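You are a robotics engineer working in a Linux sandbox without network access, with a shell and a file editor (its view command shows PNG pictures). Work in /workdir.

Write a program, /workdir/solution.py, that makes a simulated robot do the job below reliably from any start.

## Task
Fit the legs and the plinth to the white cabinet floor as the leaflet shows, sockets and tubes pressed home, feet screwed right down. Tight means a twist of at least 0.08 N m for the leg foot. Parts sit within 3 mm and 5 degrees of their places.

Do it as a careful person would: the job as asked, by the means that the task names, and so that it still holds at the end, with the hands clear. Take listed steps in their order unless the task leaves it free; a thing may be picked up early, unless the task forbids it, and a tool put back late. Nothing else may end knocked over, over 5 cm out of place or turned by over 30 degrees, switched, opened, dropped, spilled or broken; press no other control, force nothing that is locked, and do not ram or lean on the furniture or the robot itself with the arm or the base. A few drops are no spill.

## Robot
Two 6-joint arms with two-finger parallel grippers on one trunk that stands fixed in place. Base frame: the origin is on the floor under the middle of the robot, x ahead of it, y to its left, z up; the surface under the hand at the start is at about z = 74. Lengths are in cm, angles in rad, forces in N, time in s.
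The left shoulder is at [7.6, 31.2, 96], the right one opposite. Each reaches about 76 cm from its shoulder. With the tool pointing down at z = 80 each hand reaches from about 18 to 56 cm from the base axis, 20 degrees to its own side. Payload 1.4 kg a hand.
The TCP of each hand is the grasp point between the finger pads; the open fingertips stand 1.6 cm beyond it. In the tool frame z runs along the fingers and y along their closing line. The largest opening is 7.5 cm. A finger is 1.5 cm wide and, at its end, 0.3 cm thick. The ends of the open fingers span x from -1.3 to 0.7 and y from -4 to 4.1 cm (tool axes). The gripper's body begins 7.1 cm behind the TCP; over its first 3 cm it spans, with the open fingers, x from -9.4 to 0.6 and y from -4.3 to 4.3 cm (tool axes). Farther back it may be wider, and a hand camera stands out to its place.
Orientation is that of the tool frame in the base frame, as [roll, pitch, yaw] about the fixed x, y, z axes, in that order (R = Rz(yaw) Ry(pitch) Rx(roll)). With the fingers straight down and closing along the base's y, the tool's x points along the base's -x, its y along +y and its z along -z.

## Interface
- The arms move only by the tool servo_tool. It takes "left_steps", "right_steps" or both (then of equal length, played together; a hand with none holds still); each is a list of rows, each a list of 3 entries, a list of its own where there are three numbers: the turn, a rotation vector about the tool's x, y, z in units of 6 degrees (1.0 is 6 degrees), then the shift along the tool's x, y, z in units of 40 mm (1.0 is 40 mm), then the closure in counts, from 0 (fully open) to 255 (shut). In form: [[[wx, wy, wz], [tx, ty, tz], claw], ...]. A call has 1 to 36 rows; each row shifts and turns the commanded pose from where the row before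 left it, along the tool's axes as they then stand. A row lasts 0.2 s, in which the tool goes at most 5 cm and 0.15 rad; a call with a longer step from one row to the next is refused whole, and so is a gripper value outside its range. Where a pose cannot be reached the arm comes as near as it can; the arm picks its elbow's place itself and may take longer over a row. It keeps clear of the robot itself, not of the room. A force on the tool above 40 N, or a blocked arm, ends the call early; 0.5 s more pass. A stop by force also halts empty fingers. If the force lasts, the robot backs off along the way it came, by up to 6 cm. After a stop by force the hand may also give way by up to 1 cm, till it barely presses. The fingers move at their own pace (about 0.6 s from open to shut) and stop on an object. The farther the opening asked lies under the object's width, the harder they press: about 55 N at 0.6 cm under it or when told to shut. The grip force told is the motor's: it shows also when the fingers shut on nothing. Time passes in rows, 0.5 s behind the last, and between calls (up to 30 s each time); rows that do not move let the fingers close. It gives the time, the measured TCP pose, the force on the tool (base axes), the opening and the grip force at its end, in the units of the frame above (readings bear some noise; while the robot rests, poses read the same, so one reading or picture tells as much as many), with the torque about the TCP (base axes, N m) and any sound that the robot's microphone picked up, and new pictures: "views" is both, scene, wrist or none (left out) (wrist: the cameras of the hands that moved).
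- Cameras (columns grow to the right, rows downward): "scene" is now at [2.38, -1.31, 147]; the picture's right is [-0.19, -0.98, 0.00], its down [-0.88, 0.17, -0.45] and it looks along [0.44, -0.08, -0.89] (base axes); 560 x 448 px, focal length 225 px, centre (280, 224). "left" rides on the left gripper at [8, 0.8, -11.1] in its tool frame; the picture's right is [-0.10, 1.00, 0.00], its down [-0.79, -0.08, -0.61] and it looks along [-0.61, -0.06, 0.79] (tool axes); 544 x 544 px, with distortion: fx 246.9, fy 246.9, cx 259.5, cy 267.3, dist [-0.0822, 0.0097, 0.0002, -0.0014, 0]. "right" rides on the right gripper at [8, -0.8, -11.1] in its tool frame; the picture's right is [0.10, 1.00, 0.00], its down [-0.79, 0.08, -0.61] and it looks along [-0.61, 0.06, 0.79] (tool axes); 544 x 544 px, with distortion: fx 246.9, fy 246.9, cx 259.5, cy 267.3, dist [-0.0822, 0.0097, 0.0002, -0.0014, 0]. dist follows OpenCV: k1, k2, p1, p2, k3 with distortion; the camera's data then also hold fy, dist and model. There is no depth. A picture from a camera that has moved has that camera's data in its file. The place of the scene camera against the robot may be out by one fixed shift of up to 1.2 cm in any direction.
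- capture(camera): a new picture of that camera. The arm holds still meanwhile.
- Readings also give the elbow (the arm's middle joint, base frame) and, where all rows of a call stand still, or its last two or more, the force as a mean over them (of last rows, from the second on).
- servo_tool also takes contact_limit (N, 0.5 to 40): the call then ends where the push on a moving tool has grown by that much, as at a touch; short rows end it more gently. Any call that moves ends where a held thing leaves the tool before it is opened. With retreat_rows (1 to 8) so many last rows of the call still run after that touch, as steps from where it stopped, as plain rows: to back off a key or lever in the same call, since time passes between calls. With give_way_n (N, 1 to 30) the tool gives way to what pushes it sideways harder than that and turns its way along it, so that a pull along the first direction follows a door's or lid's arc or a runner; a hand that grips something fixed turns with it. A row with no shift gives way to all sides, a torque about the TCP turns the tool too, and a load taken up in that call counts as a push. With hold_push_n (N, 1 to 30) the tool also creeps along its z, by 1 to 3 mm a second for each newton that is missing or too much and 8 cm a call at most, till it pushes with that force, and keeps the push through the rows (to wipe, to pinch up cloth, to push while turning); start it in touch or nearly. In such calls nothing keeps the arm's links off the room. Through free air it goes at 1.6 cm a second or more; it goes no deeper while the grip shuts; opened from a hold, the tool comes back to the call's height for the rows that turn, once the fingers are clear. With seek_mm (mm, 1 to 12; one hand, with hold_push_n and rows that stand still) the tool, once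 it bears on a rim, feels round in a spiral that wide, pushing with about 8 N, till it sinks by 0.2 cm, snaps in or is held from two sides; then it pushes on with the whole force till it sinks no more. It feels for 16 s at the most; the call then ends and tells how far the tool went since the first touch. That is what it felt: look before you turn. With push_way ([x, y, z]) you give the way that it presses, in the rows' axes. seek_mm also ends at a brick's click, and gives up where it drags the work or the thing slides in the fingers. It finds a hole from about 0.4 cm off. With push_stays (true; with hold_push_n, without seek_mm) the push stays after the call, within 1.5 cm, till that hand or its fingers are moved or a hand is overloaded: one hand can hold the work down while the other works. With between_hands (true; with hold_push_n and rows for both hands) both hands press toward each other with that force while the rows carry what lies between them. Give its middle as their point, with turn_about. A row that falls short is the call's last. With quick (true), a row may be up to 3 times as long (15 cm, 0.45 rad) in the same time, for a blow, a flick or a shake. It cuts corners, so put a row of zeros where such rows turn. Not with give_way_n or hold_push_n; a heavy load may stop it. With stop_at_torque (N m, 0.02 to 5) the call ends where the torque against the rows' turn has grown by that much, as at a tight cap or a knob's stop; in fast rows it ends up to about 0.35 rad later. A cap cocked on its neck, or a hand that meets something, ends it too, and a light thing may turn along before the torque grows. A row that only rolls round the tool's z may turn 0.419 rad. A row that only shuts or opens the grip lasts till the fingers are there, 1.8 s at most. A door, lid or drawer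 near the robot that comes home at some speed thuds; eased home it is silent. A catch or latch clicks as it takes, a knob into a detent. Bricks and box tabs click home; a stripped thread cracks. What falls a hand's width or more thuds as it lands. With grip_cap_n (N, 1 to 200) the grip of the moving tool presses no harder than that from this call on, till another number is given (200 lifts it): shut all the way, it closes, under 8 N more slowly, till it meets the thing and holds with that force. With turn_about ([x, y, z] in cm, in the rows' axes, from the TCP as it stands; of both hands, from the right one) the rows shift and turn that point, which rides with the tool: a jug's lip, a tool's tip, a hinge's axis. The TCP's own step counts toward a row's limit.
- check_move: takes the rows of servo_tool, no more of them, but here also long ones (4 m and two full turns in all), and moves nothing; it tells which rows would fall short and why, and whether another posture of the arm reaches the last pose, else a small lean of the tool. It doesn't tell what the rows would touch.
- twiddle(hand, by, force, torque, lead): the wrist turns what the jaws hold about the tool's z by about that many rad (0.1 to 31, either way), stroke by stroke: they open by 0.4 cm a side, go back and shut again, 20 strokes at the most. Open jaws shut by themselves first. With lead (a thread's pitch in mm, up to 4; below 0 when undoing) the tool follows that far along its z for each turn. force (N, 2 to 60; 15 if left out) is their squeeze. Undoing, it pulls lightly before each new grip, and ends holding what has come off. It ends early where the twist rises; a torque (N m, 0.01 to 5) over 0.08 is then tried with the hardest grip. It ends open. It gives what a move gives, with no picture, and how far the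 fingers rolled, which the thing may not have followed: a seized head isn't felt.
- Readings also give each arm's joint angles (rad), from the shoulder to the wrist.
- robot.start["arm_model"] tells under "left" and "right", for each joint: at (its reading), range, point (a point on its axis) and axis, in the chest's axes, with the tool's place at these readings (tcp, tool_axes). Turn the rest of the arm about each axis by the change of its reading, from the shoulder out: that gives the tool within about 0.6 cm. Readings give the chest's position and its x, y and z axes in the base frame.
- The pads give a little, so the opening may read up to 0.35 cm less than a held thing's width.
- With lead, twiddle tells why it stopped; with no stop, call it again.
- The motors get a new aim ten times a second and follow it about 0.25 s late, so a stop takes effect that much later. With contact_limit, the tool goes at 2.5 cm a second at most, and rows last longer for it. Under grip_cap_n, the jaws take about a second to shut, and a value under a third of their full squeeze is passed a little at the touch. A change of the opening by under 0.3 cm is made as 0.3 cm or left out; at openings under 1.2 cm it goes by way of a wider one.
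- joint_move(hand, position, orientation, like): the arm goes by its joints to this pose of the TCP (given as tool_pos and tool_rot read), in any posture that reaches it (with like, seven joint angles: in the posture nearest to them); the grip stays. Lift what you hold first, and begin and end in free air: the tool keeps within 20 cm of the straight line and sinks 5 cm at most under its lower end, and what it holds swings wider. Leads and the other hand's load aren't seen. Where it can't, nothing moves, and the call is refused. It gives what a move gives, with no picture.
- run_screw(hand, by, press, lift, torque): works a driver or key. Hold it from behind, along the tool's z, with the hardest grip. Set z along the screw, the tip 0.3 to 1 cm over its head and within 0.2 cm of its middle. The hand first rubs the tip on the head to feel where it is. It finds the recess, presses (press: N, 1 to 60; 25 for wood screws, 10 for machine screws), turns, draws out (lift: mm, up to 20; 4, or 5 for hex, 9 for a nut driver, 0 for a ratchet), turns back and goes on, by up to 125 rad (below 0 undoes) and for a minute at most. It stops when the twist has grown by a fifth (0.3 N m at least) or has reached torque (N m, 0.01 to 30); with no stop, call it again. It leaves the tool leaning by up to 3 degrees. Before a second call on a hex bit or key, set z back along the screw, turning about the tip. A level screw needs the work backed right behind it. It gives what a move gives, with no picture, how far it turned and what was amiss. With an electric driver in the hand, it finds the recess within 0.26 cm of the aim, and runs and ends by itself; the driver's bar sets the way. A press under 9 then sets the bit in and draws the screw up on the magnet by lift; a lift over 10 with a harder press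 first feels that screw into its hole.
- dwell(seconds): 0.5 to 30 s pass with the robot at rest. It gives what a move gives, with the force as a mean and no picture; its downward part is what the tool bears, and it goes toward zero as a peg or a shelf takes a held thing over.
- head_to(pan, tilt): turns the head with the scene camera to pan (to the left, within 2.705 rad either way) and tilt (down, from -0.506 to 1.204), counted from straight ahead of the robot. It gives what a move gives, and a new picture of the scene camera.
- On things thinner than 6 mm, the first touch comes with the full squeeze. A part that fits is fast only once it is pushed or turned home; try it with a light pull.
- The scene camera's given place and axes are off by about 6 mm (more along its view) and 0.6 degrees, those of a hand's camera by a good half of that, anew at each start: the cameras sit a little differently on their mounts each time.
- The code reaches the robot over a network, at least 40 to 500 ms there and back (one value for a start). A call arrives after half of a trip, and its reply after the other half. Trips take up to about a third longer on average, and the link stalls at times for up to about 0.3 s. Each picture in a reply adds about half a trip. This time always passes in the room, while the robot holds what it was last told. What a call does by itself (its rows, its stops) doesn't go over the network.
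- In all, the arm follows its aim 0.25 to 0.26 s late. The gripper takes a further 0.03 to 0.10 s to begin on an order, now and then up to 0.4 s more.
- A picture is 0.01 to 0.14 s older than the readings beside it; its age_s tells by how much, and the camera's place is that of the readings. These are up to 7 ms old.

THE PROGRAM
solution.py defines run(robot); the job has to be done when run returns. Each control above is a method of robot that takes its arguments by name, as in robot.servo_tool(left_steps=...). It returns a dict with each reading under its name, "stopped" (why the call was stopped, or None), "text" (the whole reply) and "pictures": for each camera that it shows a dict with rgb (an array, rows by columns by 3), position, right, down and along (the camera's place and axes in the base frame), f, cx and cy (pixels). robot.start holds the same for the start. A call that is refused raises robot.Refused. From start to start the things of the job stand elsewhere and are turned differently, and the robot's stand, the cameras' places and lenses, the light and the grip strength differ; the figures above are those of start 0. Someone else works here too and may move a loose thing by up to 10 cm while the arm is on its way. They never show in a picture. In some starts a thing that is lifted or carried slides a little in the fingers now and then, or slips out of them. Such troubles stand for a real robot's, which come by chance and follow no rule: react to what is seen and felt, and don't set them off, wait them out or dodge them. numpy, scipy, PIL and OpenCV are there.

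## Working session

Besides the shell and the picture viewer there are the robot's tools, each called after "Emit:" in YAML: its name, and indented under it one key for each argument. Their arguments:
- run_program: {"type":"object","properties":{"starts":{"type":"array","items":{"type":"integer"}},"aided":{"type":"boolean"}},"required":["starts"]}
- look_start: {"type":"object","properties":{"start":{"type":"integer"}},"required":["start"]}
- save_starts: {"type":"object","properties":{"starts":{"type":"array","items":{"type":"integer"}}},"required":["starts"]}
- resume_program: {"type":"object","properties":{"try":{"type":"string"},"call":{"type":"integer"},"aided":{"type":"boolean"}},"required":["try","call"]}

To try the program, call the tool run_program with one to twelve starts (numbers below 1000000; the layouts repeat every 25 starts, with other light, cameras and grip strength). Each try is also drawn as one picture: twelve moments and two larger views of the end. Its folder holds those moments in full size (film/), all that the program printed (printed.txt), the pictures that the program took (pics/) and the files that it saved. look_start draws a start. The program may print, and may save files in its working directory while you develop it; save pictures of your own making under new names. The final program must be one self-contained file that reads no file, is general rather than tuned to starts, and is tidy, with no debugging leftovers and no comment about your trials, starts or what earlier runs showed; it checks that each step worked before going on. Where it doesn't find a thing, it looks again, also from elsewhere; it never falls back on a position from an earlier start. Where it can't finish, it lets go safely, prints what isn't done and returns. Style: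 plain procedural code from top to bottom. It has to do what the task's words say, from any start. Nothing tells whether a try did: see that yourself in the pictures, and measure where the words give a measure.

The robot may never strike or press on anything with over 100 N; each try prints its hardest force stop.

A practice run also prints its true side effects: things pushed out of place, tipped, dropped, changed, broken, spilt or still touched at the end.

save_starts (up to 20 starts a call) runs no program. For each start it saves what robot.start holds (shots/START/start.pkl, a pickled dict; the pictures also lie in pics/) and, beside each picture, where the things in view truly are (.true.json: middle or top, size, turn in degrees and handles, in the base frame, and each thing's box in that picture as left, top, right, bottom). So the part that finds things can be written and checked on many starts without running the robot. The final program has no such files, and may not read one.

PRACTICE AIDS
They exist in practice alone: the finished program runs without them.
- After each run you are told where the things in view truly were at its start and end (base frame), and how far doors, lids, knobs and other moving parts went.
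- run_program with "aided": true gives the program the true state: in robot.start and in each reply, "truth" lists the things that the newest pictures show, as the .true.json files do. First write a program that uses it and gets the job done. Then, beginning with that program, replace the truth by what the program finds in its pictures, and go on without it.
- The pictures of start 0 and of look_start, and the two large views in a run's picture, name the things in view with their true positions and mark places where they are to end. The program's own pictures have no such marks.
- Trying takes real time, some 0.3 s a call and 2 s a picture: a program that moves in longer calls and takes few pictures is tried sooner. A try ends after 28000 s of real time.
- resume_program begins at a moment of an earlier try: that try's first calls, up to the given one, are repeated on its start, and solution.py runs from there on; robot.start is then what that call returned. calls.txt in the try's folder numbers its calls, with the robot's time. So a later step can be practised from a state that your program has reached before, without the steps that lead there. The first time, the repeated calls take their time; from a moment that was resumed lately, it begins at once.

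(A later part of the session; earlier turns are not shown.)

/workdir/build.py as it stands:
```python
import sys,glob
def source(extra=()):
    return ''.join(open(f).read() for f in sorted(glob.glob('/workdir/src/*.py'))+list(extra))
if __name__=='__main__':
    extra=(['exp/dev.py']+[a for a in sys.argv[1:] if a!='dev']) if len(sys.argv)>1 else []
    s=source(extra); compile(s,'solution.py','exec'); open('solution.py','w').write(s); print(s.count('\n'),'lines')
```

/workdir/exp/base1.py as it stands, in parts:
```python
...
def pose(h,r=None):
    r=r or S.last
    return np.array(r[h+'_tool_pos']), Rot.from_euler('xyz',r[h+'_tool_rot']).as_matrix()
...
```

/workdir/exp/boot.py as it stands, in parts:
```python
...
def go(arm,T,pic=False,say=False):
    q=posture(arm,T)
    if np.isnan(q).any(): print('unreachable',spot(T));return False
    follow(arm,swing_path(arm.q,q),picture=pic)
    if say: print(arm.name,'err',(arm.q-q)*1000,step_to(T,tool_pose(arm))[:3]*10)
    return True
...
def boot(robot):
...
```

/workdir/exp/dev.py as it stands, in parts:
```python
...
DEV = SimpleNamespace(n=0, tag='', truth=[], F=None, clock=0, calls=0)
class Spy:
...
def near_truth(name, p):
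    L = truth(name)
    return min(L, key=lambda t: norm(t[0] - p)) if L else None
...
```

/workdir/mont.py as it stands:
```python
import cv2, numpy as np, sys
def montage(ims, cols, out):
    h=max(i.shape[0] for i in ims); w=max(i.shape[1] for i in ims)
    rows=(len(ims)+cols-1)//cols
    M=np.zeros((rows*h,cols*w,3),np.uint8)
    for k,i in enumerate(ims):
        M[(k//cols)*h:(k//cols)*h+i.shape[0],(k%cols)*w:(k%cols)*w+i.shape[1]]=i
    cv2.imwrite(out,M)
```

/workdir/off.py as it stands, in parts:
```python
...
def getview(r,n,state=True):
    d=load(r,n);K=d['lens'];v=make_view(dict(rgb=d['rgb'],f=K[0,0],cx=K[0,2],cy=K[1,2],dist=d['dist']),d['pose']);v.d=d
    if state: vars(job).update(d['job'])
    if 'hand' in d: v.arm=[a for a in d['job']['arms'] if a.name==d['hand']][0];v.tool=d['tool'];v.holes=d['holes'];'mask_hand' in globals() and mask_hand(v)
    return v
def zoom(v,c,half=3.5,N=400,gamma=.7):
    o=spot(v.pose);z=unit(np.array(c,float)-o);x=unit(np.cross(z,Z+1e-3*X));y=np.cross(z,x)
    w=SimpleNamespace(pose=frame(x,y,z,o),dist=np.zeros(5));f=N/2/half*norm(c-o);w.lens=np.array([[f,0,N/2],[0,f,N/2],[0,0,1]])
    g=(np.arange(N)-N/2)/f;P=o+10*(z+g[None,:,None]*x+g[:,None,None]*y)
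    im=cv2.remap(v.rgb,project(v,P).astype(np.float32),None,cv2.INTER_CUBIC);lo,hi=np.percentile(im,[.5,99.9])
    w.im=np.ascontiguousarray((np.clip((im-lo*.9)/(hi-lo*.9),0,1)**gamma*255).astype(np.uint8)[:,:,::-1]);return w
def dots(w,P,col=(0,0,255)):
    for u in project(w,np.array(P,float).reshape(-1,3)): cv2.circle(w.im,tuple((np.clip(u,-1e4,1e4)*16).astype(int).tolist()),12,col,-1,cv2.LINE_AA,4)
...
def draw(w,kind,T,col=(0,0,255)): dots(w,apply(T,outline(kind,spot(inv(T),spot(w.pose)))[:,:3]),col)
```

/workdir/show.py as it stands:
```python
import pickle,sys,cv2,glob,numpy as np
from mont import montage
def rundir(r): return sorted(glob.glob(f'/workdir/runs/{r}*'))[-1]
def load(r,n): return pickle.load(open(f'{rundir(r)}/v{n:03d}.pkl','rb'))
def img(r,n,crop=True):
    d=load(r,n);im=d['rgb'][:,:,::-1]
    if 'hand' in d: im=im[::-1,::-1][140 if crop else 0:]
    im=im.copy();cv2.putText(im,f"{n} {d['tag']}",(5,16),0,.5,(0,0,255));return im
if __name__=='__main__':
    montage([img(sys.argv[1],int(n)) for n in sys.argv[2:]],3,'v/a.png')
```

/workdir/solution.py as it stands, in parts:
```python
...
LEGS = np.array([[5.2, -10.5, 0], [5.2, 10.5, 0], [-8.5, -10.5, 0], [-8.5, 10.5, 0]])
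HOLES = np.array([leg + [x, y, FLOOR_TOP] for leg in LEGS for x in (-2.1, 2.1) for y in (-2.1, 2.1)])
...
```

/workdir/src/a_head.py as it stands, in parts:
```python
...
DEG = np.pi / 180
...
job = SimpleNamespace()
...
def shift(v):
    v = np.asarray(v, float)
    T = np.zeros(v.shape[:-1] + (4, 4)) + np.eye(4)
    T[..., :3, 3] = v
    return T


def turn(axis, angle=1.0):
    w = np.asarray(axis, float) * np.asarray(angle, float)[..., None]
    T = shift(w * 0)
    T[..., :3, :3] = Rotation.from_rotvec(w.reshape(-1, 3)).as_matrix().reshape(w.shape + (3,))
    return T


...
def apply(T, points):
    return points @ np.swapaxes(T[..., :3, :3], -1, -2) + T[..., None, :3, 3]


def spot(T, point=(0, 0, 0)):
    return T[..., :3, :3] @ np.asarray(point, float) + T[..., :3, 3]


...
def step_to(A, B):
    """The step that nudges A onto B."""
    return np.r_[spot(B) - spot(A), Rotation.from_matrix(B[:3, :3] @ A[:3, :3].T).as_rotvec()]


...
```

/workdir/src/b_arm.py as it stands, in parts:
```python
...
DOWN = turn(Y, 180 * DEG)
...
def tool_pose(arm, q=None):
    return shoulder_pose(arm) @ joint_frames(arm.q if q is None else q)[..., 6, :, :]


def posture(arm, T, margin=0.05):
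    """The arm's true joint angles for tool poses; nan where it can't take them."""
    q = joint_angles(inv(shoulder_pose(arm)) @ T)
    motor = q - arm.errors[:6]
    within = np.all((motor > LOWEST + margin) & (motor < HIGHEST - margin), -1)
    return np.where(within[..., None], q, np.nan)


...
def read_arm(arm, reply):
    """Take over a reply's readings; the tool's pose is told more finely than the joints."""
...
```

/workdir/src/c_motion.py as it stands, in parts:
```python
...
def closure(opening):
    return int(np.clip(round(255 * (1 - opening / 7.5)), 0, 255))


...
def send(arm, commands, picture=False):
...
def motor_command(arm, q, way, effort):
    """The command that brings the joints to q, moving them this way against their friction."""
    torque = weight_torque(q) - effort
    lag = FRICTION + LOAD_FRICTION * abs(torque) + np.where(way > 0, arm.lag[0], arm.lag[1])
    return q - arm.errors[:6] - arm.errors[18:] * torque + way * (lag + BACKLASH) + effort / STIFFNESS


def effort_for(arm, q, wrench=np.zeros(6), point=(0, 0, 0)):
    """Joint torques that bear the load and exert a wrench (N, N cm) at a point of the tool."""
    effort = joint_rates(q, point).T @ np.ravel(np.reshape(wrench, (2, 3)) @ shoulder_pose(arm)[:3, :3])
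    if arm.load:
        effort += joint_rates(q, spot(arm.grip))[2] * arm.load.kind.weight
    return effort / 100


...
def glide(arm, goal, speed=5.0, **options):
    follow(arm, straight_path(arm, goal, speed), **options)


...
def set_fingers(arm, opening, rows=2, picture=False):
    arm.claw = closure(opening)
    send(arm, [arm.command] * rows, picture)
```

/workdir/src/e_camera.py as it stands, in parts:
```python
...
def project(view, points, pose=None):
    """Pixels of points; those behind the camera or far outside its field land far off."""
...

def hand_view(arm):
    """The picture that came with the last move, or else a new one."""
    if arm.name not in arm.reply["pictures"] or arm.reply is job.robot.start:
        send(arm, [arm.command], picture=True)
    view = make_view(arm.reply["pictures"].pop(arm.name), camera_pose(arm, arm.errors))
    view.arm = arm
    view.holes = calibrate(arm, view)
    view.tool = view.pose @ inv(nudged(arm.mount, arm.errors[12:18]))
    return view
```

View /workdir/v/a.png

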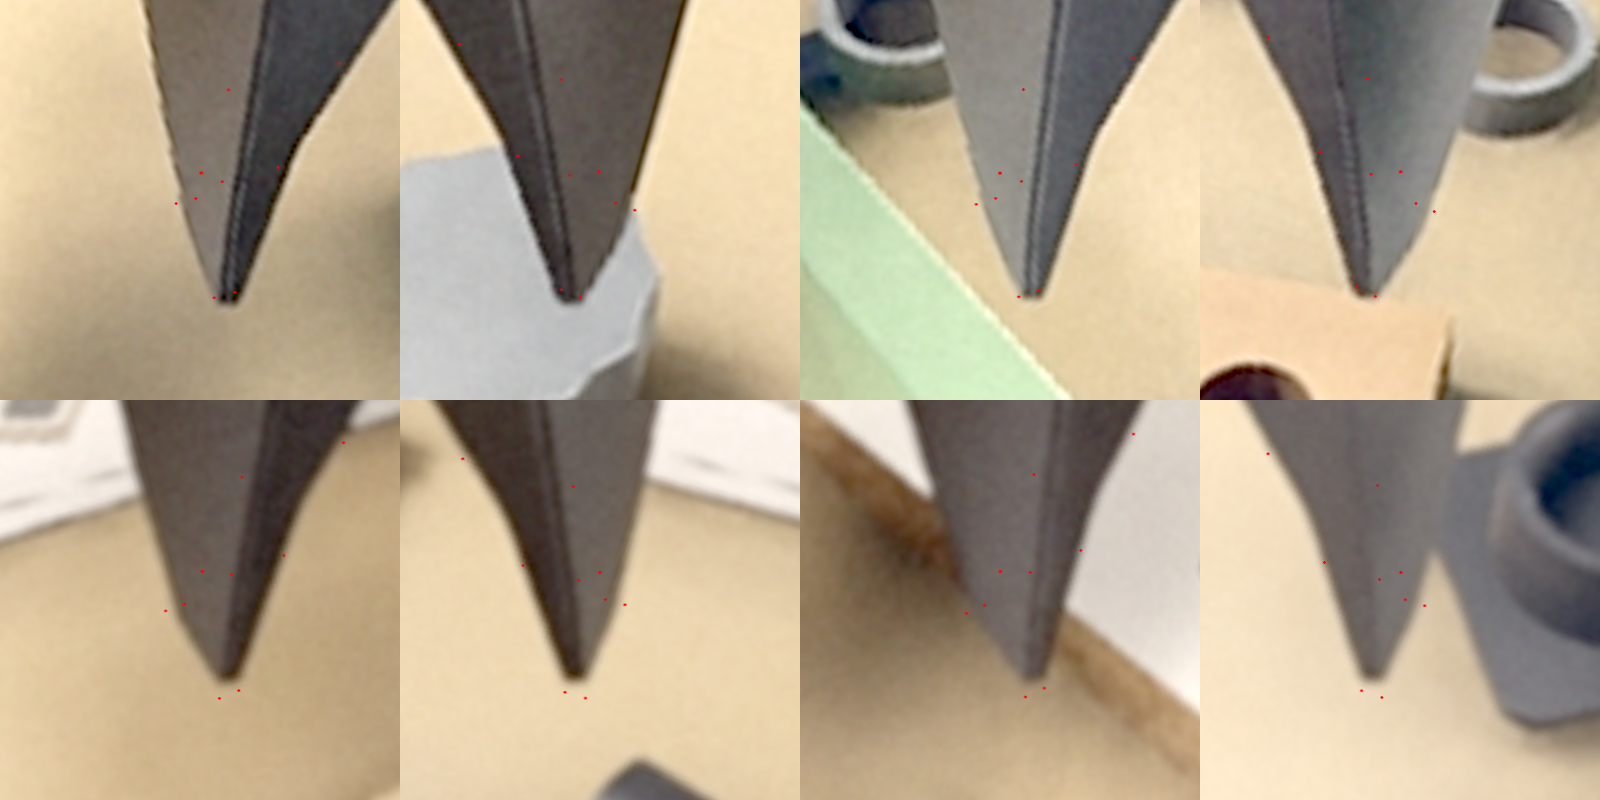

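```bash
cd /workdir && python3 - <<'E'
s=open('src/e_camera.py').read()
s=s.replace('''def hand_view(arm):''','''def mask_hand(view):
    """Mark the pixels that the fingers and their rails cover."""
    pad = [[0.7, 0, 1.7], [-0.9, 0, 1.7], [-5.5, 0, -3.2], [-9.4, 0, -5.2], [0.7, 0, -6]]
    back = [[0.7, 0, 1.7], [0.7, 0.3, 1.7], [0.7, 0.6, -0.6], [0.7, 2.4, -5], [0.7, 2.4, -7], [0.7, 0, -7]]
    faces = [(np.array(face) + Y * view.arm.opening / 2) * [1, side, 1] for face in (pad, back) for side in (-1, 1)]
    faces.append(np.array([[-9.4, -5, -5.4], [-9.4, 5, -5.4], [0.7, 5, -5.8], [0.7, 5, -11],
                           [0.7, -5, -11], [0.7, -5, -5.8]]))
    for face in faces:
        corners = [np.rint(project(view, apply(view.tool, face))).astype(np.int32)]
        cv2.fillPoly(view.free, corners, 0)
        cv2.polylines(view.free, corners, True, 0, 5)


def hand_view(arm):''').replace('''arm.errors[12:18]))
    return view''','''arm.errors[12:18]))
    mask_hand(view)
    return view''')
open('src/e_camera.py','w').write(s)
E
cat > exp/man.py <<'E'

def spread(t,r): return np.diag(np.r_[t,np.array(r)*DEG])[np.r_[t,r]>0]
def part(arm): return tool_pose(arm)@arm.grip
def show(arm,goal,tag=''):
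    d=step_to(goal,part(arm));print(f'[{DEV.calls}] {tag} mm',d[:3]*10,'deg',d[3:]/DEG,'F',np.array(arm.reply[arm.name+'_force']),'w',arm.opening)
def press(arm,T,forces,point):
    q=posture(arm,T,0)
    cmds=[]
    for f in forces:
        arm.effort=effort_for(arm,q,np.r_[f,0,0,0][:6],point);cmds.append(motor_command(arm,q,np.zeros(6),arm.effort))
    send(arm,cmds)
def grab(arm,thing,T,opening,sp=None):
    arm.claw=closure(opening)
    go(arm,shift(8*Z)@T);glide(arm,shift(3.5*Z)@T,picture=True);v=hand_view(arm)
    P,sh,ln=fit(v,thing.kind,thing.pose,spread([.3,.3,.03],[0,0,3]));print('fit',step_to(thing.pose,P)*[10,10,10,57,57,57],sh,ln)
    T=P@inv(thing.pose)@T;thing.pose=P
    glide(arm,T);print('at grasp',step_to(T,tool_pose(arm))*[10,10,10,57,57,57])
    set_fingers(arm,0,4,True);v=hand_view(arm);print('width',arm.opening,arm.reply[arm.name+'_grip_force'],step_to(T,tool_pose(arm))*[10,10,10,57,57,57])
    P,sh,ln=fit(v,thing.kind,thing.pose,spread([.2,.2,.05],[1,1,3]));print('fit',step_to(thing.pose,P)*[10,10,10,57,57,57],sh,ln)
    arm.load=thing;arm.grip=inv(v.tool)@P
    glide(arm,shift(12*Z)@T,10,picture=True);regrip(arm)
def regrip(arm):
    v=hand_view(arm);P0=v.tool@arm.grip
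    P,sh,ln=fit(v,arm.load.kind,P0,spread([.1,.1,.1],[1,1,2]));print('  in hand',step_to(P0,P)*[10,10,10,57,57,57],'%.2f %.1f'%(sh,ln),'holes',v.holes,'view-model',step_to(tool_pose(arm),v.tool)[:3]*10)
    arm.grip=inv(v.tool)@P;return v
E
cat > exp/e6.py <<'E'
def run(robot):
    job.things=[]
    L,R=boot(robot)
    c,yaw,_=near_truth('socket',np.array([40,24,75.6])-DEV.F) if job.robot.capture(camera='scene') else 0
    th=SimpleNamespace(kind=SOCKET,pose=shift([c[0],c[1],0])@turn(Z,(yaw+90)*DEG),sure=False)
    grab(L,th,th.pose@shift(3.1*Z)@turn(Y,-10*DEG)@DOWN,6.0)
    goal=shift(LEGS[1]+1.0*Z)
    T=lambda d: shift(d)@goal@inv(L.grip)
    go(L,T(8*Z));glide(L,T(2.3*Z),picture=True);regrip(L);show(L,goal,'hover')
    for dx,dy in [(0,0),(0,0),(0,0),(.1,0),(.2,0),(.3,0),(-.1,0),(-.2,0),(-.3,0),(0,.1),(0,.2),(0,-.1),(0,-.2),(0,0)]:
        glide(L,T([dx,dy,3]),rest=0)
        glide(L,T([dx,dy,.85]),2.5);show(L,goal,f'{dx} {dy} land')
        press(L,T([dx,dy,.3]),[[0,0,-2],[0,0,-4],[0,0,-4]],spot(L.grip));show(L,goal,'       4N')
    for f in (8,12,16,20,25,30):
        press(L,T([0,0,0]),[[0,0,-f]]*2,spot(L.grip));show(L,goal,f'{f} N')
    print(L.reply['text'][:600])
    press(L,T([0,0,0]),[[0,0,-f] for f in (20,10,0,0)],spot(L.grip));show(L,goal,'0 N');regrip(L);show(L,goal,'0 N')
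    L.load=None;set_fingers(L,6,3);glide(L,shift(8*Z)@tool_pose(L),picture=True);hand_view(L)
    print(near_truth('socket',LEGS[1]))
E
python3 build.py exp/boot.py exp/man.py exp/e6.py
```

```text
789 lines
```

Emit:
run_program:
  starts: [10]
  aided: true

```text
start 10: the program ran to its end; ended at 178 s after 75 calls; force stops 0; side effects: none; picture: runs/008_start10/film.png
truly, at the start (base frame, cm): plinth clip middle [44.0, -47.9, 75.7], turned -18.0 degrees; plinth clip middle [47.7, -33.3, 75.7], turned -8.0 degrees; plinth board middle [39.0, -40.6, 78.9], turned -180.0 degrees; leg socket middle [31.0, 22.8, 75.6], turned -96.0 degrees; leg tube middle [54.5, 25.9, 75.6], turned -113.0 degrees; leg foot middle [28.1, -49.6, 75.7], turned -59.0 degrees; leg socket middle [31.8, 37.1, 75.6], turned -142.0 degrees; leg tube middle [47.8, 24.5, 78.2], turned -80.0 degrees; leg foot middle [62.9, -16.0, 75.7], turned 160.0 degrees; leg socket middle [39.7, 23.7, 75.6], turned -67.0 degrees; leg tube middle [63.2, 41.0, 75.6], turned 159.0 degrees; leg foot middle [50.6, -24.9, 75.7], turned 115.0 degrees; leg socket middle [48.0, 37.4, 75.6], turned 138.0 degrees; leg tube middle [54.2, 51.8, 75.6], turned -155.0 degrees; leg foot middle [21.4, -10.7, 75.7], turned -75.0 degrees; cabinet floor middle [39.5, 1.0, 74.9], turned -90.0 degrees
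truly, at the end (base frame, cm): plinth clip middle [44.0, -47.9, 75.7], turned -18.0 degrees; plinth clip middle [47.7, -33.3, 75.7], turned -8.0 degrees; plinth board middle [39.0, -40.6, 78.9], turned -180.0 degrees; leg socket middle [31.0, 22.8, 75.6], turned -96.0 degrees; leg tube middle [54.5, 25.9, 75.6], turned -113.0 degrees; leg foot middle [28.1, -49.6, 75.7], turned -59.0 degrees; leg socket middle [31.8, 37.1, 75.6], turned -142.0 degrees; leg tube middle [47.8, 24.5, 78.2], turned -80.0 degrees; leg foot middle [62.9, -16.0, 75.7], turned 160.0 degrees; leg socket middle [44.4, 11.5, 77.4], turned -90.0 degrees; leg tube middle [63.2, 41.0, 75.6], turned 159.0 degrees; leg foot middle [50.6, -24.9, 75.7], turned 115.0 degrees; leg socket middle [48.0, 37.4, 75.6], turned 138.0 degrees; leg foot middle [21.4, -10.7, 75.7], turned -75.0 degrees; cabinet floor middle [39.5, 1.0, 74.9], turned -90.0 degrees; leaflet middle [74.6, 12.2, 87.3], turned -97.0 degrees
[47]        4N mm [-2.95  0.59  8.31] deg [ 0.04  0.12 -0.  ] F [-1.6  1.5  6.4] w 3.98
[49] -0.3 0 land mm [-2.45 -0.14  8.38] deg [ 0.04  0.09 -0.09] F [-2.7  1.3  2.5] w 3.98
[50]        4N mm [-2.51 -0.18  8.09] deg [ 0.    0.03 -0.06] F [ 4.2 -1.8  6. ] w 3.98
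[52] 0 0.1 land mm [0.9  0.94 8.59] deg [ 0.02 -0.03 -0.05] F [1.2 0.3 3.1] w 3.98
[53]        4N mm [0.11 1.23 8.27] deg [ 0.05  0.08 -0.01] F [0.3 1.2 8.6] w 3.98
[55] 0 0.2 land mm [0.52 1.91 8.46] deg [-0.01 -0.26  0.24] F [ 1.1 -0.7  3.1] w 3.98
[56]        4N mm [0.61 1.87 8.58] deg [-0.03 -0.28  0.21] F [-0.3 -0.2  3.1] w 3.98
[58] 0 -0.1 land mm [ 0.39 -1.46  9.24] deg [-0.12 -0.09  0.02] F [ 0.  -0.6  4. ] w 3.98
[59]        4N mm [-0.13 -1.29  9.29] deg [-0.11 -0.02  0.05] F [ 0.7 -0.4  2.7] w 3.98
[61] 0 -0.2 land mm [-0.69 -2.89  9.24] deg [ 0.03  0.11 -0.14] F [ 0.5 -0.3  3.4] w 3.98
[62]        4N mm [-1.3  -2.66  8.09] deg [ 0.01  0.09 -0.12] F [ 1.2 -0.3  4.9] w 3.98
[64] 0 0 land mm [-1.02  0.34  7.54] deg [0.08 0.19 0.04] F [ 2.6 -0.1  3.6] w 3.98
[65]        4N mm [-0.58  0.12  8.  ] deg [0.02 0.08 0.02] F [ 2.1 -0.3  4.6] w 3.98
[66] 8 N mm [-0.46  0.02  8.08] deg [0.01 0.07 0.04] F [-3.   2.5  8.7] w 3.98
[67] 12 N mm [-0.17 -0.13  8.17] deg [-0.03  0.01  0.03] F [-2.7  1.5 13. ] w 3.98
[68] 16 N mm [-0.01 -0.11  8.08] deg [-0.    0.    0.03] F [-1.9  2.6 16.8] w 3.98
[69] 20 N mm [-0.79  0.23  7.39] deg [0.04 0.11 0.01] F [-2.1  1.8 19.9] w 3.99
[70] 25 N mm [-2.44  0.92  6.24] deg [0.16 0.35 0.02] F [-0.4  1.6 25.3] w 3.99
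[71] 30 N mm [-3.87  1.59  3.54] deg [0.32 0.7  0.01] F [ 3.4 -1.  30.1] w 3.99
clock: 171.6
left_tool_pos: [43.67, 11.79, 78.05]
left_tool_rot: [-3.123, 0.075, -3.075]
left_force: [3.4, -1.0, 30.1]
left_moment: [0.08, 0.03, -0.01]
left_gripper_width: 3.99
left_grip_force: 57.6
left_joint angles: [0.408, 0.831, 0.0, 1.454, 0.784, 1.588, 0.475]
left_elbow: [25.68, 21.51, 113.8]
right_tool_pos: [8.01, -64.0, 100.83]
right_tool_rot: [3.138, 0.237, 1.665]
right_force: [-0.4, -0.1, -0.7]
right_moment: [-0.11, -0.05, 0.05]
right_gripper_width: 7.5
right_grip_force: 0.0
right_joint angles: [-1.513, 0.216, 0.0, 1.457, 1.23, 1.559, -0.035]
right_elbow: [6.39, -37.68, 121.79]
left 
[72] 0 N mm [-1.63  0.58  5.61] deg [0.14 0.32 0.01] F [ 0.8 -0.4  1.9] w 3.99
  in hand [ 0.48  0.02  0.48 -0.13 -2.01  0.23] 0.62 30.9 holes 0 view-model [0. 0. 0.]
[73] 0 N mm [-1.13  0.58  6.18] deg [ 0.01 -1.72  0.24] F [ 1.  -0.5  1.7] w 3.99
(array([ 4.9, 10.5,  3.4]), -90.0, 0)
```

```bash
cd /workdir && tail -n +17 runs/008*/printed.txt
```

```text
fit [-0.24  0.2  -0.12  0.    0.   -0.33] 0.5995027413175453 45.79558322417925
at grasp [-1.49  0.94 -1.3   0.04  0.24  0.15]
width 3.98 58.6 [-1.68  1.07 -1.35  0.04  0.27  0.13]
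fit [ 1.02  2.25 -0.61  0.66 -2.   -0.1 ] 0.5677019151731416 30.402585229893184
  in hand [ 0.66  0.36 -0.17  0.38 -0.36  0.62] 0.63 30.9 holes 6 view-model [-0.12  0.13  0.15]
  in hand [ 0.08 -0.19 -0.31 -0.35  0.22 -0.72] 0.59 30.9 holes 0 view-model [0. 0. 0.]
[23] hover mm [ 0.66  0.18 23.79] deg [-0.44  0.15 -0.58] F [-0.5 -0.7  3.1] w 3.98
[25] 0 0 land mm [0.86 0.33 9.65] deg [-0.15 -0.15 -0.01] F [1.1 0.  2.9] w 3.98
[26]        4N mm [-0.06  0.73  9.12] deg [-0.1  -0.04 -0.03] F [ 0.1 -0.2  2.6] w 3.98
[28] 0 0 land mm [0.37 0.07 7.42] deg [ 0.01 -0.01  0.02] F [-2.2  1.4  4. ] w 3.98
[29]        4N mm [ 0.73 -0.12  7.98] deg [-0.04 -0.1   0.03] F [-0.2  0.4  4.4] w 3.98
[31] 0 0 land mm [0.24 0.13 9.2 ] deg [ 0.   -0.04  0.03] F [ 1.1 -0.5  2.2] w 3.98
[32]        4N mm [-0.06  0.24  8.13] deg [0.02 0.02 0.02] F [-2.4  1.6  4.7] w 3.98
[34] 0.1 0 land mm [ 1.27 -0.01  9.3 ] deg [-0.02 -0.03  0.02] F [2.  0.2 2.9] w 3.98
[35]        4N mm [0.94 0.17 8.04] deg [0.04 0.08 0.05] F [-1.3  0.9  4.5] w 3.98
[37] 0.2 0 land mm [1.88 0.15 8.66] deg [-0.   -0.03  0.09] F [-1.3  0.4  3. ] w 3.98
[38]        4N mm [1.73 0.2  8.28] deg [-0.   -0.02  0.08] F [-1.5  0.8  2.9] w 3.98
[40] 0.3 0 land mm [ 3.56 -0.04  7.8 ] deg [-0.13  0.02  0.15] F [-0.5  0.7  3.1] w 3.98
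[41]        4N mm [ 3.72 -0.14  7.97] deg [-0.14  0.03  0.15] F [-2.5  1.6  2.9] w 3.98
[43] -0.1 0 land mm [-1.16  0.16  9.46] deg [-0.02 -0.07 -0.09] F [ 0.6 -1.   3.4] w 3.98
[44]        4N mm [-1.42  0.24  8.02] deg [ 0.    0.01 -0.07] F [-2.5  2.   4.5] w 3.98
[46] -0.2 0 land mm [-3.32  0.78  7.78] deg [0.09 0.2  0.  ] F [-3.7  1.1  4.5] w 3.98
[47]        4N mm [-2.95  0.59  8.31] deg [ 0.04  0.12 -0.  ] F [-1.6  1.5  6.4] w 3.98
[49] -0.3 0 land mm [-2.45 -0.14  8.38] deg [ 0.04  0.09 -0.09] F [-2.7  1.3  2.5] w 3.98
[50]        4N mm [-2.51 -0.18  8.09] deg [ 0.    0.03 -0.06] F [ 4.2 -1.8  6. ] w 3.98
[52] 0 0.1 land mm [0.9  0.94 8.59] deg [ 0.02 -0.03 -0.05] F [1.2 0.3 3.1] w 3.98
[53]        4N mm [0.11 1.23 8.27] deg [ 0.05  0.08 -0.01] F [0.3 1.2 8.6] w 3.98
[55] 0 0.2 land mm [0.52 1.91 8.46] deg [-0.01 -0.26  0.24] F [ 1.1 -0.7  3.1] w 3.98
[56]        4N mm [0.61 1.87 8.58] deg [-0.03 -0.28  0.21] F [-0.3 -0.2  3.1] w 3.98
[58] 0 -0.1 land mm [ 0.39 -1.46  9.24] deg [-0.12 -0.09  0.02] F [ 0.  -0.6  4. ] w 3.98
[59]        4N mm [-0.13 -1.29  9.29] deg [-0.11 -0.02  0.05] F [ 0.7 -0.4  2.7] w 3.98
[61] 0 -0.2 land mm [-0.69 -2.89  9.24] deg [ 0.03  0.11 -0.14] F [ 0.5 -0.3  3.4] w 3.98
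[62]        4N mm [-1.3  -2.66  8.09] deg [ 0.01  0.09 -0.12] F [ 1.2 -0.3  4.9] w 3.98
[64] 0 0 land mm [-1.02  0.34  7.54] deg [0.08 0.19 0.04] F [ 2.6 -0.1  3.6] w 3.98
[65]        4N mm [-0.58  0.12  8.  ] deg [0.02 0.08 0.02] F [ 2.1 -0.3  4.6] w 3.98
[66] 8 N mm [-0.46  0.02  8.08] deg [0.01 0.07 0.04] F [-3.   2.5  8.7] w 3.98
[67] 12 N mm [-0.17 -0.13  8.17] deg [-0.03  0.01  0.03] F [-2.7  1.5 13. ] w 3.98
[68] 16 N mm [-0.01 -0.11  8.08] deg [-0.    0.    0.03] F [-1.9  2.6 16.8] w 3.98
[69] 20 N mm [-0.79  0.23  7.39] deg [0.04 0.11 0.01] F [-2.1  1.8 19.9] w 3.99
[70] 25 N mm [-2.44  0.92  6.24] deg [0.16 0.35 0.02] F [-0.4  1.6 25.3] w 3.99
[71] 30 N mm [-3.87  1.59  3.54] deg [0.32 0.7  0.01] F [ 3.4 -1.  30.1] w 3.99
clock: 171.6
left_tool_pos: [43.67, 11.79, 78.05]
left_tool_rot: [-3.123, 0.075, -3.075]
left_force: [3.4, -1.0, 30.1]
left_moment: [0.08, 0.03, -0.01]
left_gripper_width: 3.99
left_grip_force: 57.6
left_joint angles: [0.408, 0.831, 0.0, 1.454, 0.784, 1.588, 0.475]
left_elbow: [25.68, 21.51, 113.8]
right_tool_pos: [8.01, -64.0, 100.83]
right_tool_rot: [3.138, 0.237, 1.665]
right_force: [-0.4, -0.1, -0.7]
right_moment: [-0.11, -0.05, 0.05]
right_gripper_width: 7.5
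right_grip_force: 0.0
right_joint angles: [-1.513, 0.216, 0.0, 1.457, 1.23, 1.559, -0.035]
right_elbow: [6.39, -37.68, 121.79]
left 
[72] 0 N mm [-1.63  0.58  5.61] deg [0.14 0.32 0.01] F [ 0.8 -0.4  1.9] w 3.99
  in hand [ 0.48  0.02  0.48 -0.13 -2.01  0.23] 0.62 30.9 holes 0 view-model [0. 0. 0.]
[73] 0 N mm [-1.13  0.58  6.18] deg [ 0.01 -1.72  0.24] F [ 1.  -0.5  1.7] w 3.99
(array([ 4.9, 10.5,  3.4]), -90.0, 0)
```

```bash
cd /workdir && cat > t.py <<'E'
from off import *
ims=[]
for n in (9,10,11,12,13,14):
    v=getview('008',n)
    d=v.d;tr=[(np.array(t['centre'])-d['F'],t['yaw'],t['tilt']) for t in d['truth'] if 'socket' in t['name']]
    t=min(tr,key=lambda t:norm(t[0]-spot(v.tool)));print(n,t,v.holes)
    w=zoom(v,t[0],5.5,520,.7)
    if n in(11,12,13):
        g=[a for a in load('008',n+1)['job']['arms']][0].grip;P=v.tool@g;print('   est',spot(P,[0,0,1.55]),step_to(np.eye(4),P)[3:]/DEG);draw(w,SOCKET,P)
    dots(w,HOLES,(255,0,0));ims.append(w.im)
montage(ims,3,'v/a.png')
E
python3 t.py
```

```text
9 (array([ 0.2, 22.7,  1.6]), -67.0, 0) 5
10 (array([ 0.1, 22.9,  1.6]), -67.0, 0) 4
11 (array([ 0. , 22.9, 13.8]), -67.0, 1) 6
   est [ 0.12 22.93 13.72] [ 0.74 -2.06 23.16]
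12 (array([ 5.1, 10.5,  5.1]), -90.0, 2) 0
   est [ 5.27 10.53  4.93] [-0.44  0.15 -0.58]
13 (array([ 4.9, 10.5,  3.4]), -90.0, 0) 0
   est [ 5.04 10.56  3.17] [ 0.01 -1.72  0.24]
14 (array([ 4.9, 10.5,  3.4]), -90.0, 0) 4
```

View /workdir/v/a.png

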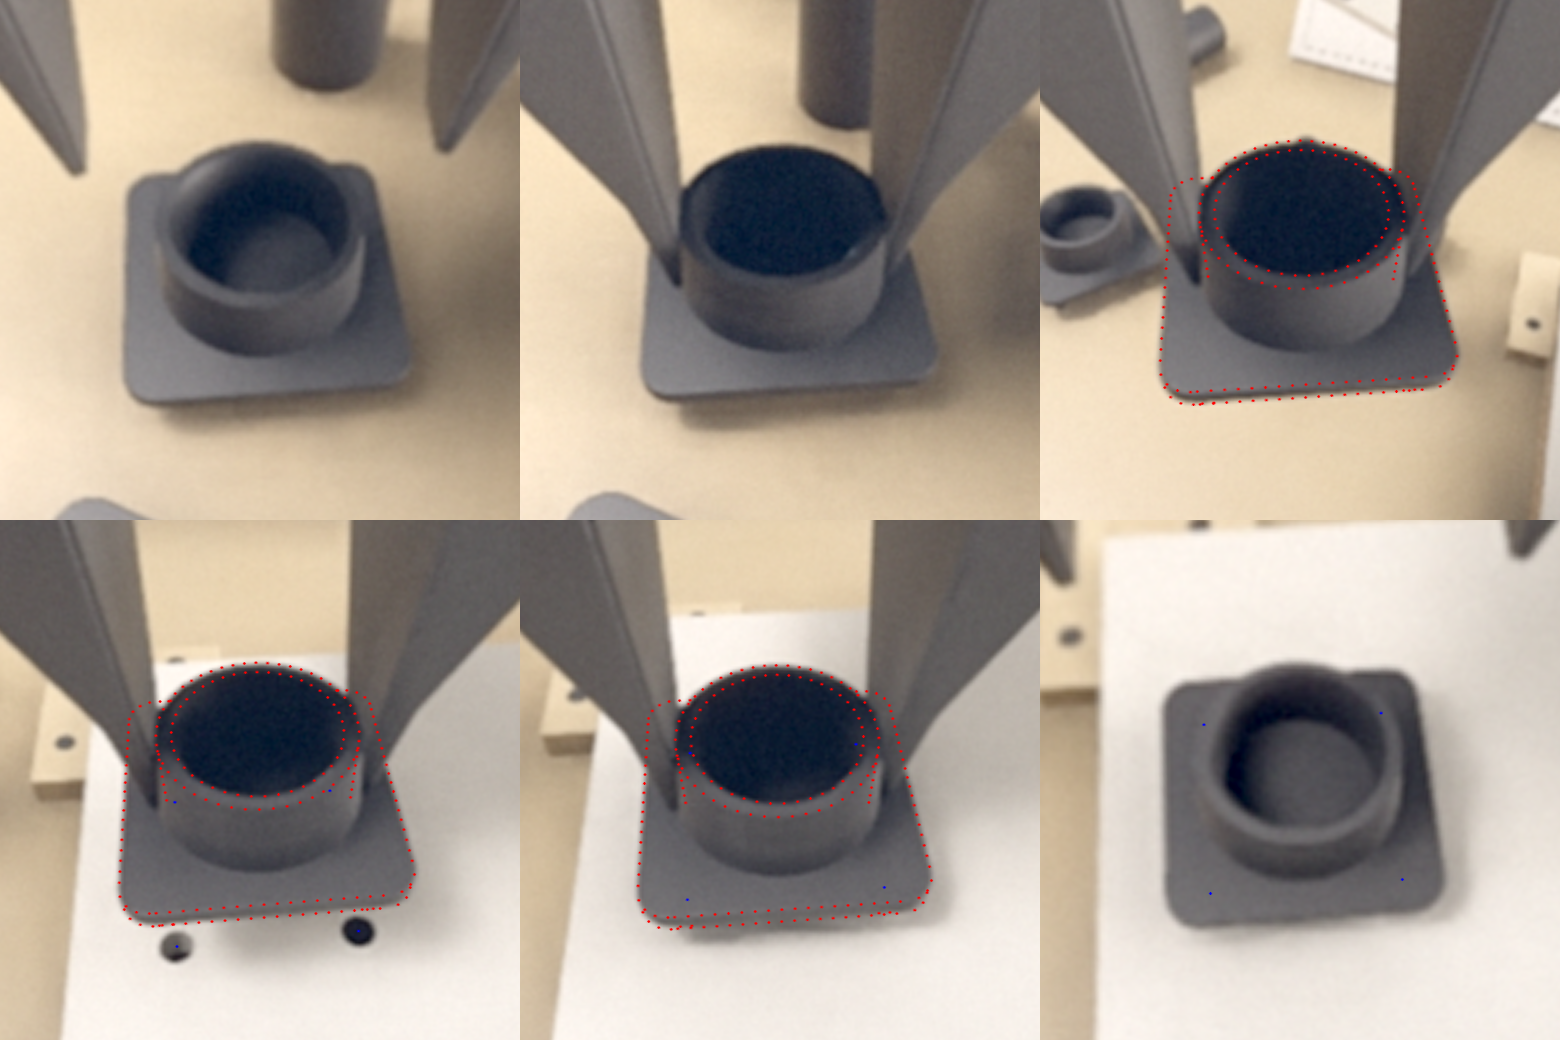

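```bash
cd /workdir && cat > exp/e7.py <<'E'
def run(robot):
    job.things=[]
    L,R=boot(robot)
    c,yaw,_=near_truth('socket',np.array([40,24,75.6])-DEV.F) if job.robot.capture(camera='scene') else 0
    th=SimpleNamespace(kind=SOCKET,pose=shift([c[0],c[1],0])@turn(Z,(yaw+90)*DEG),sure=False)
    grab(L,th,th.pose@shift(3.1*Z)@turn(Y,-10*DEG)@DOWN,6.0)
    goal=shift(LEGS[1]+1.0*Z)
    T=lambda d: shift(d)@goal@inv(L.grip)
    go(L,T(8*Z));glide(L,T(2.3*Z),picture=True);regrip(L);show(L,goal,'hover');print(near_truth('socket',LEGS[1]))
    glide(L,T([0,0,.85]),2.5);show(L,goal,'land')
    press(L,T([0,0,.3]),[[0,0,-2],[0,0,-4],[0,0,-4]],spot(L.grip));show(L,goal,'4N')
    for k in range(40):
        a=k*np.pi/4;r=.5+k*.06
        press(L,T([0,0,.3]),[[r*np.cos(b),r*np.sin(b),-5] for b in (a-.4,a)],spot(L.grip));show(L,goal,'r %.1f a %d'%(r,k%8*45))
        if part(L)[2,3]<1.6: break
    hand_view(L);print(near_truth('socket',LEGS[1]))
    o=step_to(goal,part(L))[:3]*[1,1,0]
    if part(L)[2,3]<1.6:
      for dx,dy in [(0,0),(.07,0),(.14,0),(-.07,0),(-.14,0),(0,.07),(0,.14),(0,-.07),(0,-.14),(0,0)]:
        glide(L,T(o+[dx,dy,3]),rest=0)
        glide(L,T(o+[dx,dy,.85]),2.5);show(L,goal,f'{dx} {dy} land')
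        press(L,T(o+[dx,dy,.3]),[[0,0,-2],[0,0,-5],[0,0,-5]],spot(L.grip));show(L,goal,'       5N')
    for f in (8,12,16,20,25,30):
        press(L,T(o),[[0,0,-f]]*2,spot(L.grip));show(L,goal,f'{f} N')
    press(L,T(o),[[0,0,-f] for f in (20,10,0,0)],spot(L.grip));show(L,goal,'0 N');regrip(L);show(L,goal,'0 N')
    L.load=None;set_fingers(L,6,3);glide(L,shift(8*Z)@tool_pose(L),picture=True);hand_view(L)
    print(near_truth('socket',LEGS[1]))
E
sed -i 's/spread(\[.2,.2,.05\],\[1,1,3\])/spread([.2,.2,.01],[0,0,3])/; s/spread(\[.1,.1,.1\],\[1,1,2\])/spread([.1,.1,.005],[0,0,2])/' exp/man.py
cat >> exp/dev.py <<'E'
import builtins
_log = []
def print(*a):
    if not _log: _log.append(open('log.txt', 'w'))
    builtins.print(*a, file=_log[0], flush=True)
E
python3 build.py exp/boot.py exp/man.py exp/e7.py
```

```text
802 lines
```

Emit:
run_program:
  starts: [10]
  aided: true

```text
start 10: the program ran to its end; ended at 156 s after 76 calls; force stops 0; side effects: none; picture: runs/009_start10/film.png
truly, at the start (base frame, cm): plinth clip middle [44.0, -47.9, 75.7], turned -18.0 degrees; plinth clip middle [47.7, -33.3, 75.7], turned -8.0 degrees; plinth board middle [39.0, -40.6, 78.9], turned -180.0 degrees; leg socket middle [31.0, 22.8, 75.6], turned -96.0 degrees; leg tube middle [54.5, 25.9, 75.6], turned -113.0 degrees; leg foot middle [28.1, -49.6, 75.7], turned -59.0 degrees; leg socket middle [31.8, 37.1, 75.6], turned -142.0 degrees; leg tube middle [47.8, 24.5, 78.2], turned -80.0 degrees; leg foot middle [62.9, -16.0, 75.7], turned 160.0 degrees; leg socket middle [39.7, 23.7, 75.6], turned -67.0 degrees; leg tube middle [63.2, 41.0, 75.6], turned 159.0 degrees; leg foot middle [50.6, -24.9, 75.7], turned 115.0 degrees; leg socket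 middle [48.0, 37.4, 75.6], turned 138.0 degrees; leg tube middle [54.2, 51.8, 75.6], turned -155.0 degrees; leg foot middle [21.4, -10.7, 75.7], turned -75.0 degrees; cabinet floor middle [39.5, 1.0, 74.9], turned -90.0 degrees
truly, at the end (base frame, cm): plinth clip middle [44.0, -47.9, 75.7], turned -18.0 degrees; plinth clip middle [47.7, -33.3, 75.7], turned -8.0 degrees; plinth board middle [39.0, -40.6, 78.9], turned -180.0 degrees; leg socket middle [31.0, 22.8, 75.6], turned -96.0 degrees; leg tube middle [54.5, 25.9, 75.6], turned -113.0 degrees; leg foot middle [28.1, -49.6, 75.7], turned -59.0 degrees; leg socket middle [31.8, 37.1, 75.6], turned -142.0 degrees; leg tube middle [47.8, 24.5, 78.2], turned -80.0 degrees; leg foot middle [62.9, -16.0, 75.7], turned 160.0 degrees; leg socket middle [44.6, 11.6, 77.4], turned -86.0 degrees; leg tube middle [63.2, 41.0, 75.6], turned 159.0 degrees; leg foot middle [50.6, -24.9, 75.7], turned 115.0 degrees; leg socket middle [48.0, 37.4, 75.6], turned 138.0 degrees; leg foot middle [21.4, -10.7, 75.7], turned -75.0 degrees; cabinet floor middle [39.5, 1.0, 74.9], turned -90.0 degrees; leaflet middle [74.6, 12.2, 87.3], turned -97.0 degrees
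```

```bash
cd /workdir && tail -n +17 $(ls -d runs/*|tail -1)/log.txt
```

```text
fit [-0.19  0.13 -0.17  0.    0.   -0.53] 0.5553840312852986 45.81537568568653
at grasp [-0.77  0.34 -0.67 -0.2  -0.05  0.1 ]
width 3.98 58.6 [-0.94  0.42 -0.64 -0.24 -0.04  0.11]
fit [-0.04  0.45 -0.02  0.    0.   -0.79] 0.47946414351116246 30.761087270359084
  in hand [ 0.57  0.56 -0.01  0.   -0.    1.65] 0.42 31.0 holes 6 view-model [-0.17  0.21  0.14]
  in hand [-0.21 -0.16 -0.02 -0.    0.   -0.96] 0.41 31.0 holes 0 view-model [0. 0. 0.]
[23] hover mm [ 0.65  1.46 24.15] deg [-0.17  0.06 -0.76] F [-0.4 -0.4  3.1] w 3.98
(array([ 5.2, 10.7,  5. ]), -90.0, 0)
[24] land mm [ 1.29  1.67 10.02] deg [-0.04 -0.02  0.09] F [0.7 1.8 4.2] w 3.98
[25] 4N mm [-0.8   2.59  8.17] deg [0.05 0.2  0.06] F [-0.5 -0.1  4.6] w 3.98
[26] r 0.5 a 0 mm [-0.83  2.55  7.95] deg [0.05 0.24 0.06] F [-4.1  2.9  6.3] w 3.98
[27] r 0.6 a 45 mm [-0.73  2.58  7.97] deg [0.06 0.22 0.06] F [-2.3  1.3  5. ] w 3.98
[28] r 0.6 a 90 mm [-0.63  2.54  7.98] deg [0.05 0.19 0.05] F [ 1.7 -1.   6.4] w 3.98
[29] r 0.7 a 135 mm [-0.5   2.55  8.05] deg [0.06 0.17 0.05] F [-0.1  0.8  6. ] w 3.98
[30] r 0.7 a 180 mm [-0.62  2.62  8.04] deg [0.09 0.17 0.07] F [-2.7  1.8  5.9] w 3.98
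[31] r 0.8 a 225 mm [-0.86  2.66  7.89] deg [0.13 0.19 0.05] F [-1.4  1.7  5.8] w 3.98
[32] r 0.9 a 270 mm [-0.92  2.55  7.94] deg [0.14 0.21 0.05] F [-2.7  3.1  6.7] w 3.98
[33] r 0.9 a 315 mm [-1.03  2.5   7.83] deg [0.12 0.22 0.04] F [-1.6  1.7  5.3] w 3.98
[34] r 1.0 a 0 mm [-1.03  2.31  7.92] deg [0.07 0.24 0.06] F [-1.   1.5  5.9] w 3.98
[35] r 1.0 a 45 mm [-0.7   2.16  8.1 ] deg [0.05 0.19 0.04] F [-2.3  1.   6.1] w 3.98
[36] r 1.1 a 90 mm [-0.46  2.2   8.12] deg [0.07 0.13 0.04] F [-0.1  0.   6.5] w 3.98
[37] r 1.2 a 135 mm [-0.39  2.32  8.04] deg [0.1  0.11 0.03] F [-2.8  1.5  5.8] w 3.98
[38] r 1.2 a 180 mm [-0.36  2.5   8.04] deg [0.15 0.09 0.05] F [1.3 0.4 6.4] w 3.98
[39] r 1.3 a 225 mm [-0.52  2.42  8.02] deg [0.12 0.13 0.07] F [-2.1  2.2  5.4] w 3.98
[40] r 1.3 a 270 mm [-0.8   2.4   8.02] deg [0.11 0.21 0.06] F [-1.7  2.7  6. ] w 3.98
[41] r 1.4 a 315 mm [-0.89  2.23  7.84] deg [0.09 0.26 0.06] F [-7.1  4.2  5. ] w 3.98
[42] r 1.5 a 0 mm [-1.22  2.22  7.62] deg [0.05 0.29 0.04] F [-2.6  2.   5.8] w 3.98
[43] r 1.5 a 45 mm [-0.86  2.28  7.65] deg [0.08 0.21 0.05] F [-3.8  1.6  6. ] w 3.98
[44] r 1.6 a 90 mm [-0.46  2.21  7.79] deg [0.08 0.14 0.03] F [-2.4  1.   5.8] w 3.98
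[45] r 1.6 a 135 mm [-0.48  2.41  7.98] deg [0.14 0.15 0.04] F [-2.9  0.4  6.4] w 3.98
[46] r 1.7 a 180 mm [-0.44  2.55  7.89] deg [0.18 0.13 0.06] F [-0.2  1.6  5.9] w 3.98
[47] r 1.8 a 225 mm [-0.82  2.39  7.78] deg [0.12 0.21 0.05] F [0.  2.5 5.6] w 3.98
[48] r 1.8 a 270 mm [-1.11  2.25  7.77] deg [0.08 0.29 0.04] F [-1.4  3.9  5.8] w 3.98
[49] r 1.9 a 315 mm [-1.16  2.03  7.95] deg [0.03 0.33 0.06] F [-1.9  1.9  6.1] w 3.98
[50] r 1.9 a 0 mm [-1.06  2.25  7.85] deg [0.09 0.29 0.08] F [0.2 0.4 7.3] w 3.98
[51] r 2.0 a 45 mm [-0.67  2.18  7.74] deg [0.05 0.21 0.06] F [-1.5 -0.7  6.9] w 3.98
[52] r 2.1 a 90 mm [-0.23  2.22  7.85] deg [0.07 0.11 0.05] F [-0.9  0.4  6.5] w 3.98
[53] r 2.1 a 135 mm [-0.1   2.41  7.84] deg [0.12 0.07 0.08] F [ 3.2 -1.4  6.8] w 3.98
[54] r 2.2 a 180 mm [-0.71  2.79  7.88] deg [0.23 0.19 0.08] F [-1.7  1.9  6.7] w 3.98
[55] r 2.2 a 225 mm [-0.79  2.37  7.86] deg [0.11 0.22 0.08] F [-1.7  3.1  4.7] w 3.98
[56] r 2.3 a 270 mm [-1.1   1.85  7.82] deg [-0.    0.3   0.04] F [-0.7  2.8  6.1] w 3.98
[57] r 2.4 a 315 mm [-1.27  1.64  7.82] deg [-0.06  0.34  0.02] F [0.6 0.5 5.7] w 3.98
[58] r 2.4 a 0 mm [-1.01  1.93  7.69] deg [0.02 0.26 0.05] F [-1.1  1.   6.7] w 3.98
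[59] r 2.5 a 45 mm [-0.56  1.97  7.79] deg [0.04 0.16 0.04] F [ 0.9 -2.8  6.4] w 3.98
[60] r 2.5 a 90 mm [-0.1   1.96  7.88] deg [0.03 0.06 0.02] F [ 1.3 -2.9  8. ] w 3.98
[61] r 2.6 a 135 mm [-0.7   2.54  8.02] deg [0.18 0.18 0.03] F [ 2.8 -1.4  6.4] w 3.98
[62] r 2.7 a 180 mm [-0.93  2.76  7.96] deg [0.23 0.23 0.07] F [-0.2  0.6  6.2] w 3.98
[63] r 2.7 a 225 mm [-0.96  1.95  7.9 ] deg [0.06 0.22 0.03] F [2.9 1.5 6.2] w 3.98
[64] r 2.8 a 270 mm [-1.4   1.54  7.68] deg [ 0.03  0.27 -0.01] F [-0.9  3.3  6.2] w 3.98
[65] r 2.8 a 315 mm [-1.56  1.27  7.73] deg [-0.03  0.35 -0.04] F [-4.1  2.9  4.2] w 3.98
(array([ 5. , 10.7,  3.4]), -89.0, 0)
[67] 8 N mm [-0.58  1.13  8.11] deg [-0.05  0.11 -0.05] F [ 2.6 -1.9 10.7] w 3.98
[68] 12 N mm [-0.21  1.28  8.46] deg [-0.    0.02 -0.02] F [ 4.3 -2.4 14.7] w 3.98
[69] 16 N mm [-0.18  1.47  8.16] deg [ 0.05 -0.   -0.  ] F [ 3.4 -1.2 19.1] w 3.98
[70] 20 N mm [-1.8   2.18  7.25] deg [ 0.12  0.17 -0.03] F [ 4.8 -1.8 22.5] w 3.98
[71] 25 N mm [-1.66  2.14  7.13] deg [ 0.11  0.14 -0.03] F [ 4.6 -1.6 26.2] w 3.98
[72] 30 N mm [-3.24  3.19  3.3 ] deg [ 0.4   0.59 -0.  ] F [ 1.9 -0.1 31.1] w 3.98
[73] 0 N mm [-0.89  2.32  6.78] deg [0.24 0.09 0.03] F [ 2.6 -1.3  3.5] w 3.98
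  in hand [-0.2   0.11 -0.01  0.   -0.    0.64] 0.43 31.0 holes 0 view-model [0. 0. 0.]
[74] 0 N mm [-1.09  2.43  6.77] deg [0.24 0.09 0.67] F [ 3.2 -1.   2.1] w 3.98
(array([ 5.1, 10.6,  3.4]), -86.0, 0)
```

```bash
cd /workdir && sed -n '20,25p' runs/009_start10/calls.txt | cut -c1-200 && cat >> exp/dev.py <<'E'
def restore(robot, run, n):
    import glob
    d = pickle.load(open(sorted(glob.glob(f'/workdir/runs/{run}*'))[-1] + f'/v{n:03d}.pkl', 'rb'))
    DEV.F = d['F']; DEV.calls = d['call']; DEV.n = n + 1
    vars(job).update(d['job']); job.robot = Spy(robot)
    kinds = {k.name: k for k in globals().values() if isinstance(k, SimpleNamespace) and hasattr(k, 'edges')}
    for t in job.things + [a.load for a in job.arms if a.load]: t.kind = kinds.get(t.kind.name, t.kind)
    return job.arms
E
python3 -c "
from show import *
print([(n,load('009',n)['call']) for n in range(8,14)])"
cat > exp/e8.py <<'E'
def run(robot):
    L,R=restore(robot,'009',12)
    goal=shift(LEGS[1]+1.0*Z)
    T=lambda d: shift(d)@goal@inv(L.grip)
    for dx,dy in [(0,0),(0,0),(.05,0),(.1,0),(.05,-.05),(.05,.05)]:
        o=np.array([dx,dy,0])
        glide(L,T(o+3*Z),rest=0)
        glide(L,T(o+.7*Z),2.5);show(L,goal,f'{dx} {dy} land')
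        press(L,T(o+.3*Z),[[0,0,-2],[0,0,-5],[0,0,-5]],spot(L.grip));show(L,goal,'       5N')
        hand_view(L);print(near_truth('socket',LEGS[1]))
    r=job.robot.servo_tool(left_steps=[[[0,0,0],[0,0,0],255]]*3,hold_push_n=12,seek_mm=4,push_way=(tool_pose(L)[:3,:3].T@-Z).tolist(),views='wrist')
    print(r['text'][-700:],r['stopped']);read_arm(L,r);show(L,goal,'seek');hand_view(L);print(near_truth('socket',LEGS[1]))
E
python3 build.py exp/boot.py exp/man.py exp/e8.py
```

```text
20 89.4 s servo_tool
21 92.1 s servo_tool
22 94.8 s servo_tool
23 97.4 s servo_tool
24 99.5 s servo_tool
25 100.7 s servo_tool
[(8, 14), (9, 18), (10, 20), (11, 21), (12, 23), (13, 66)]
795 lines
```

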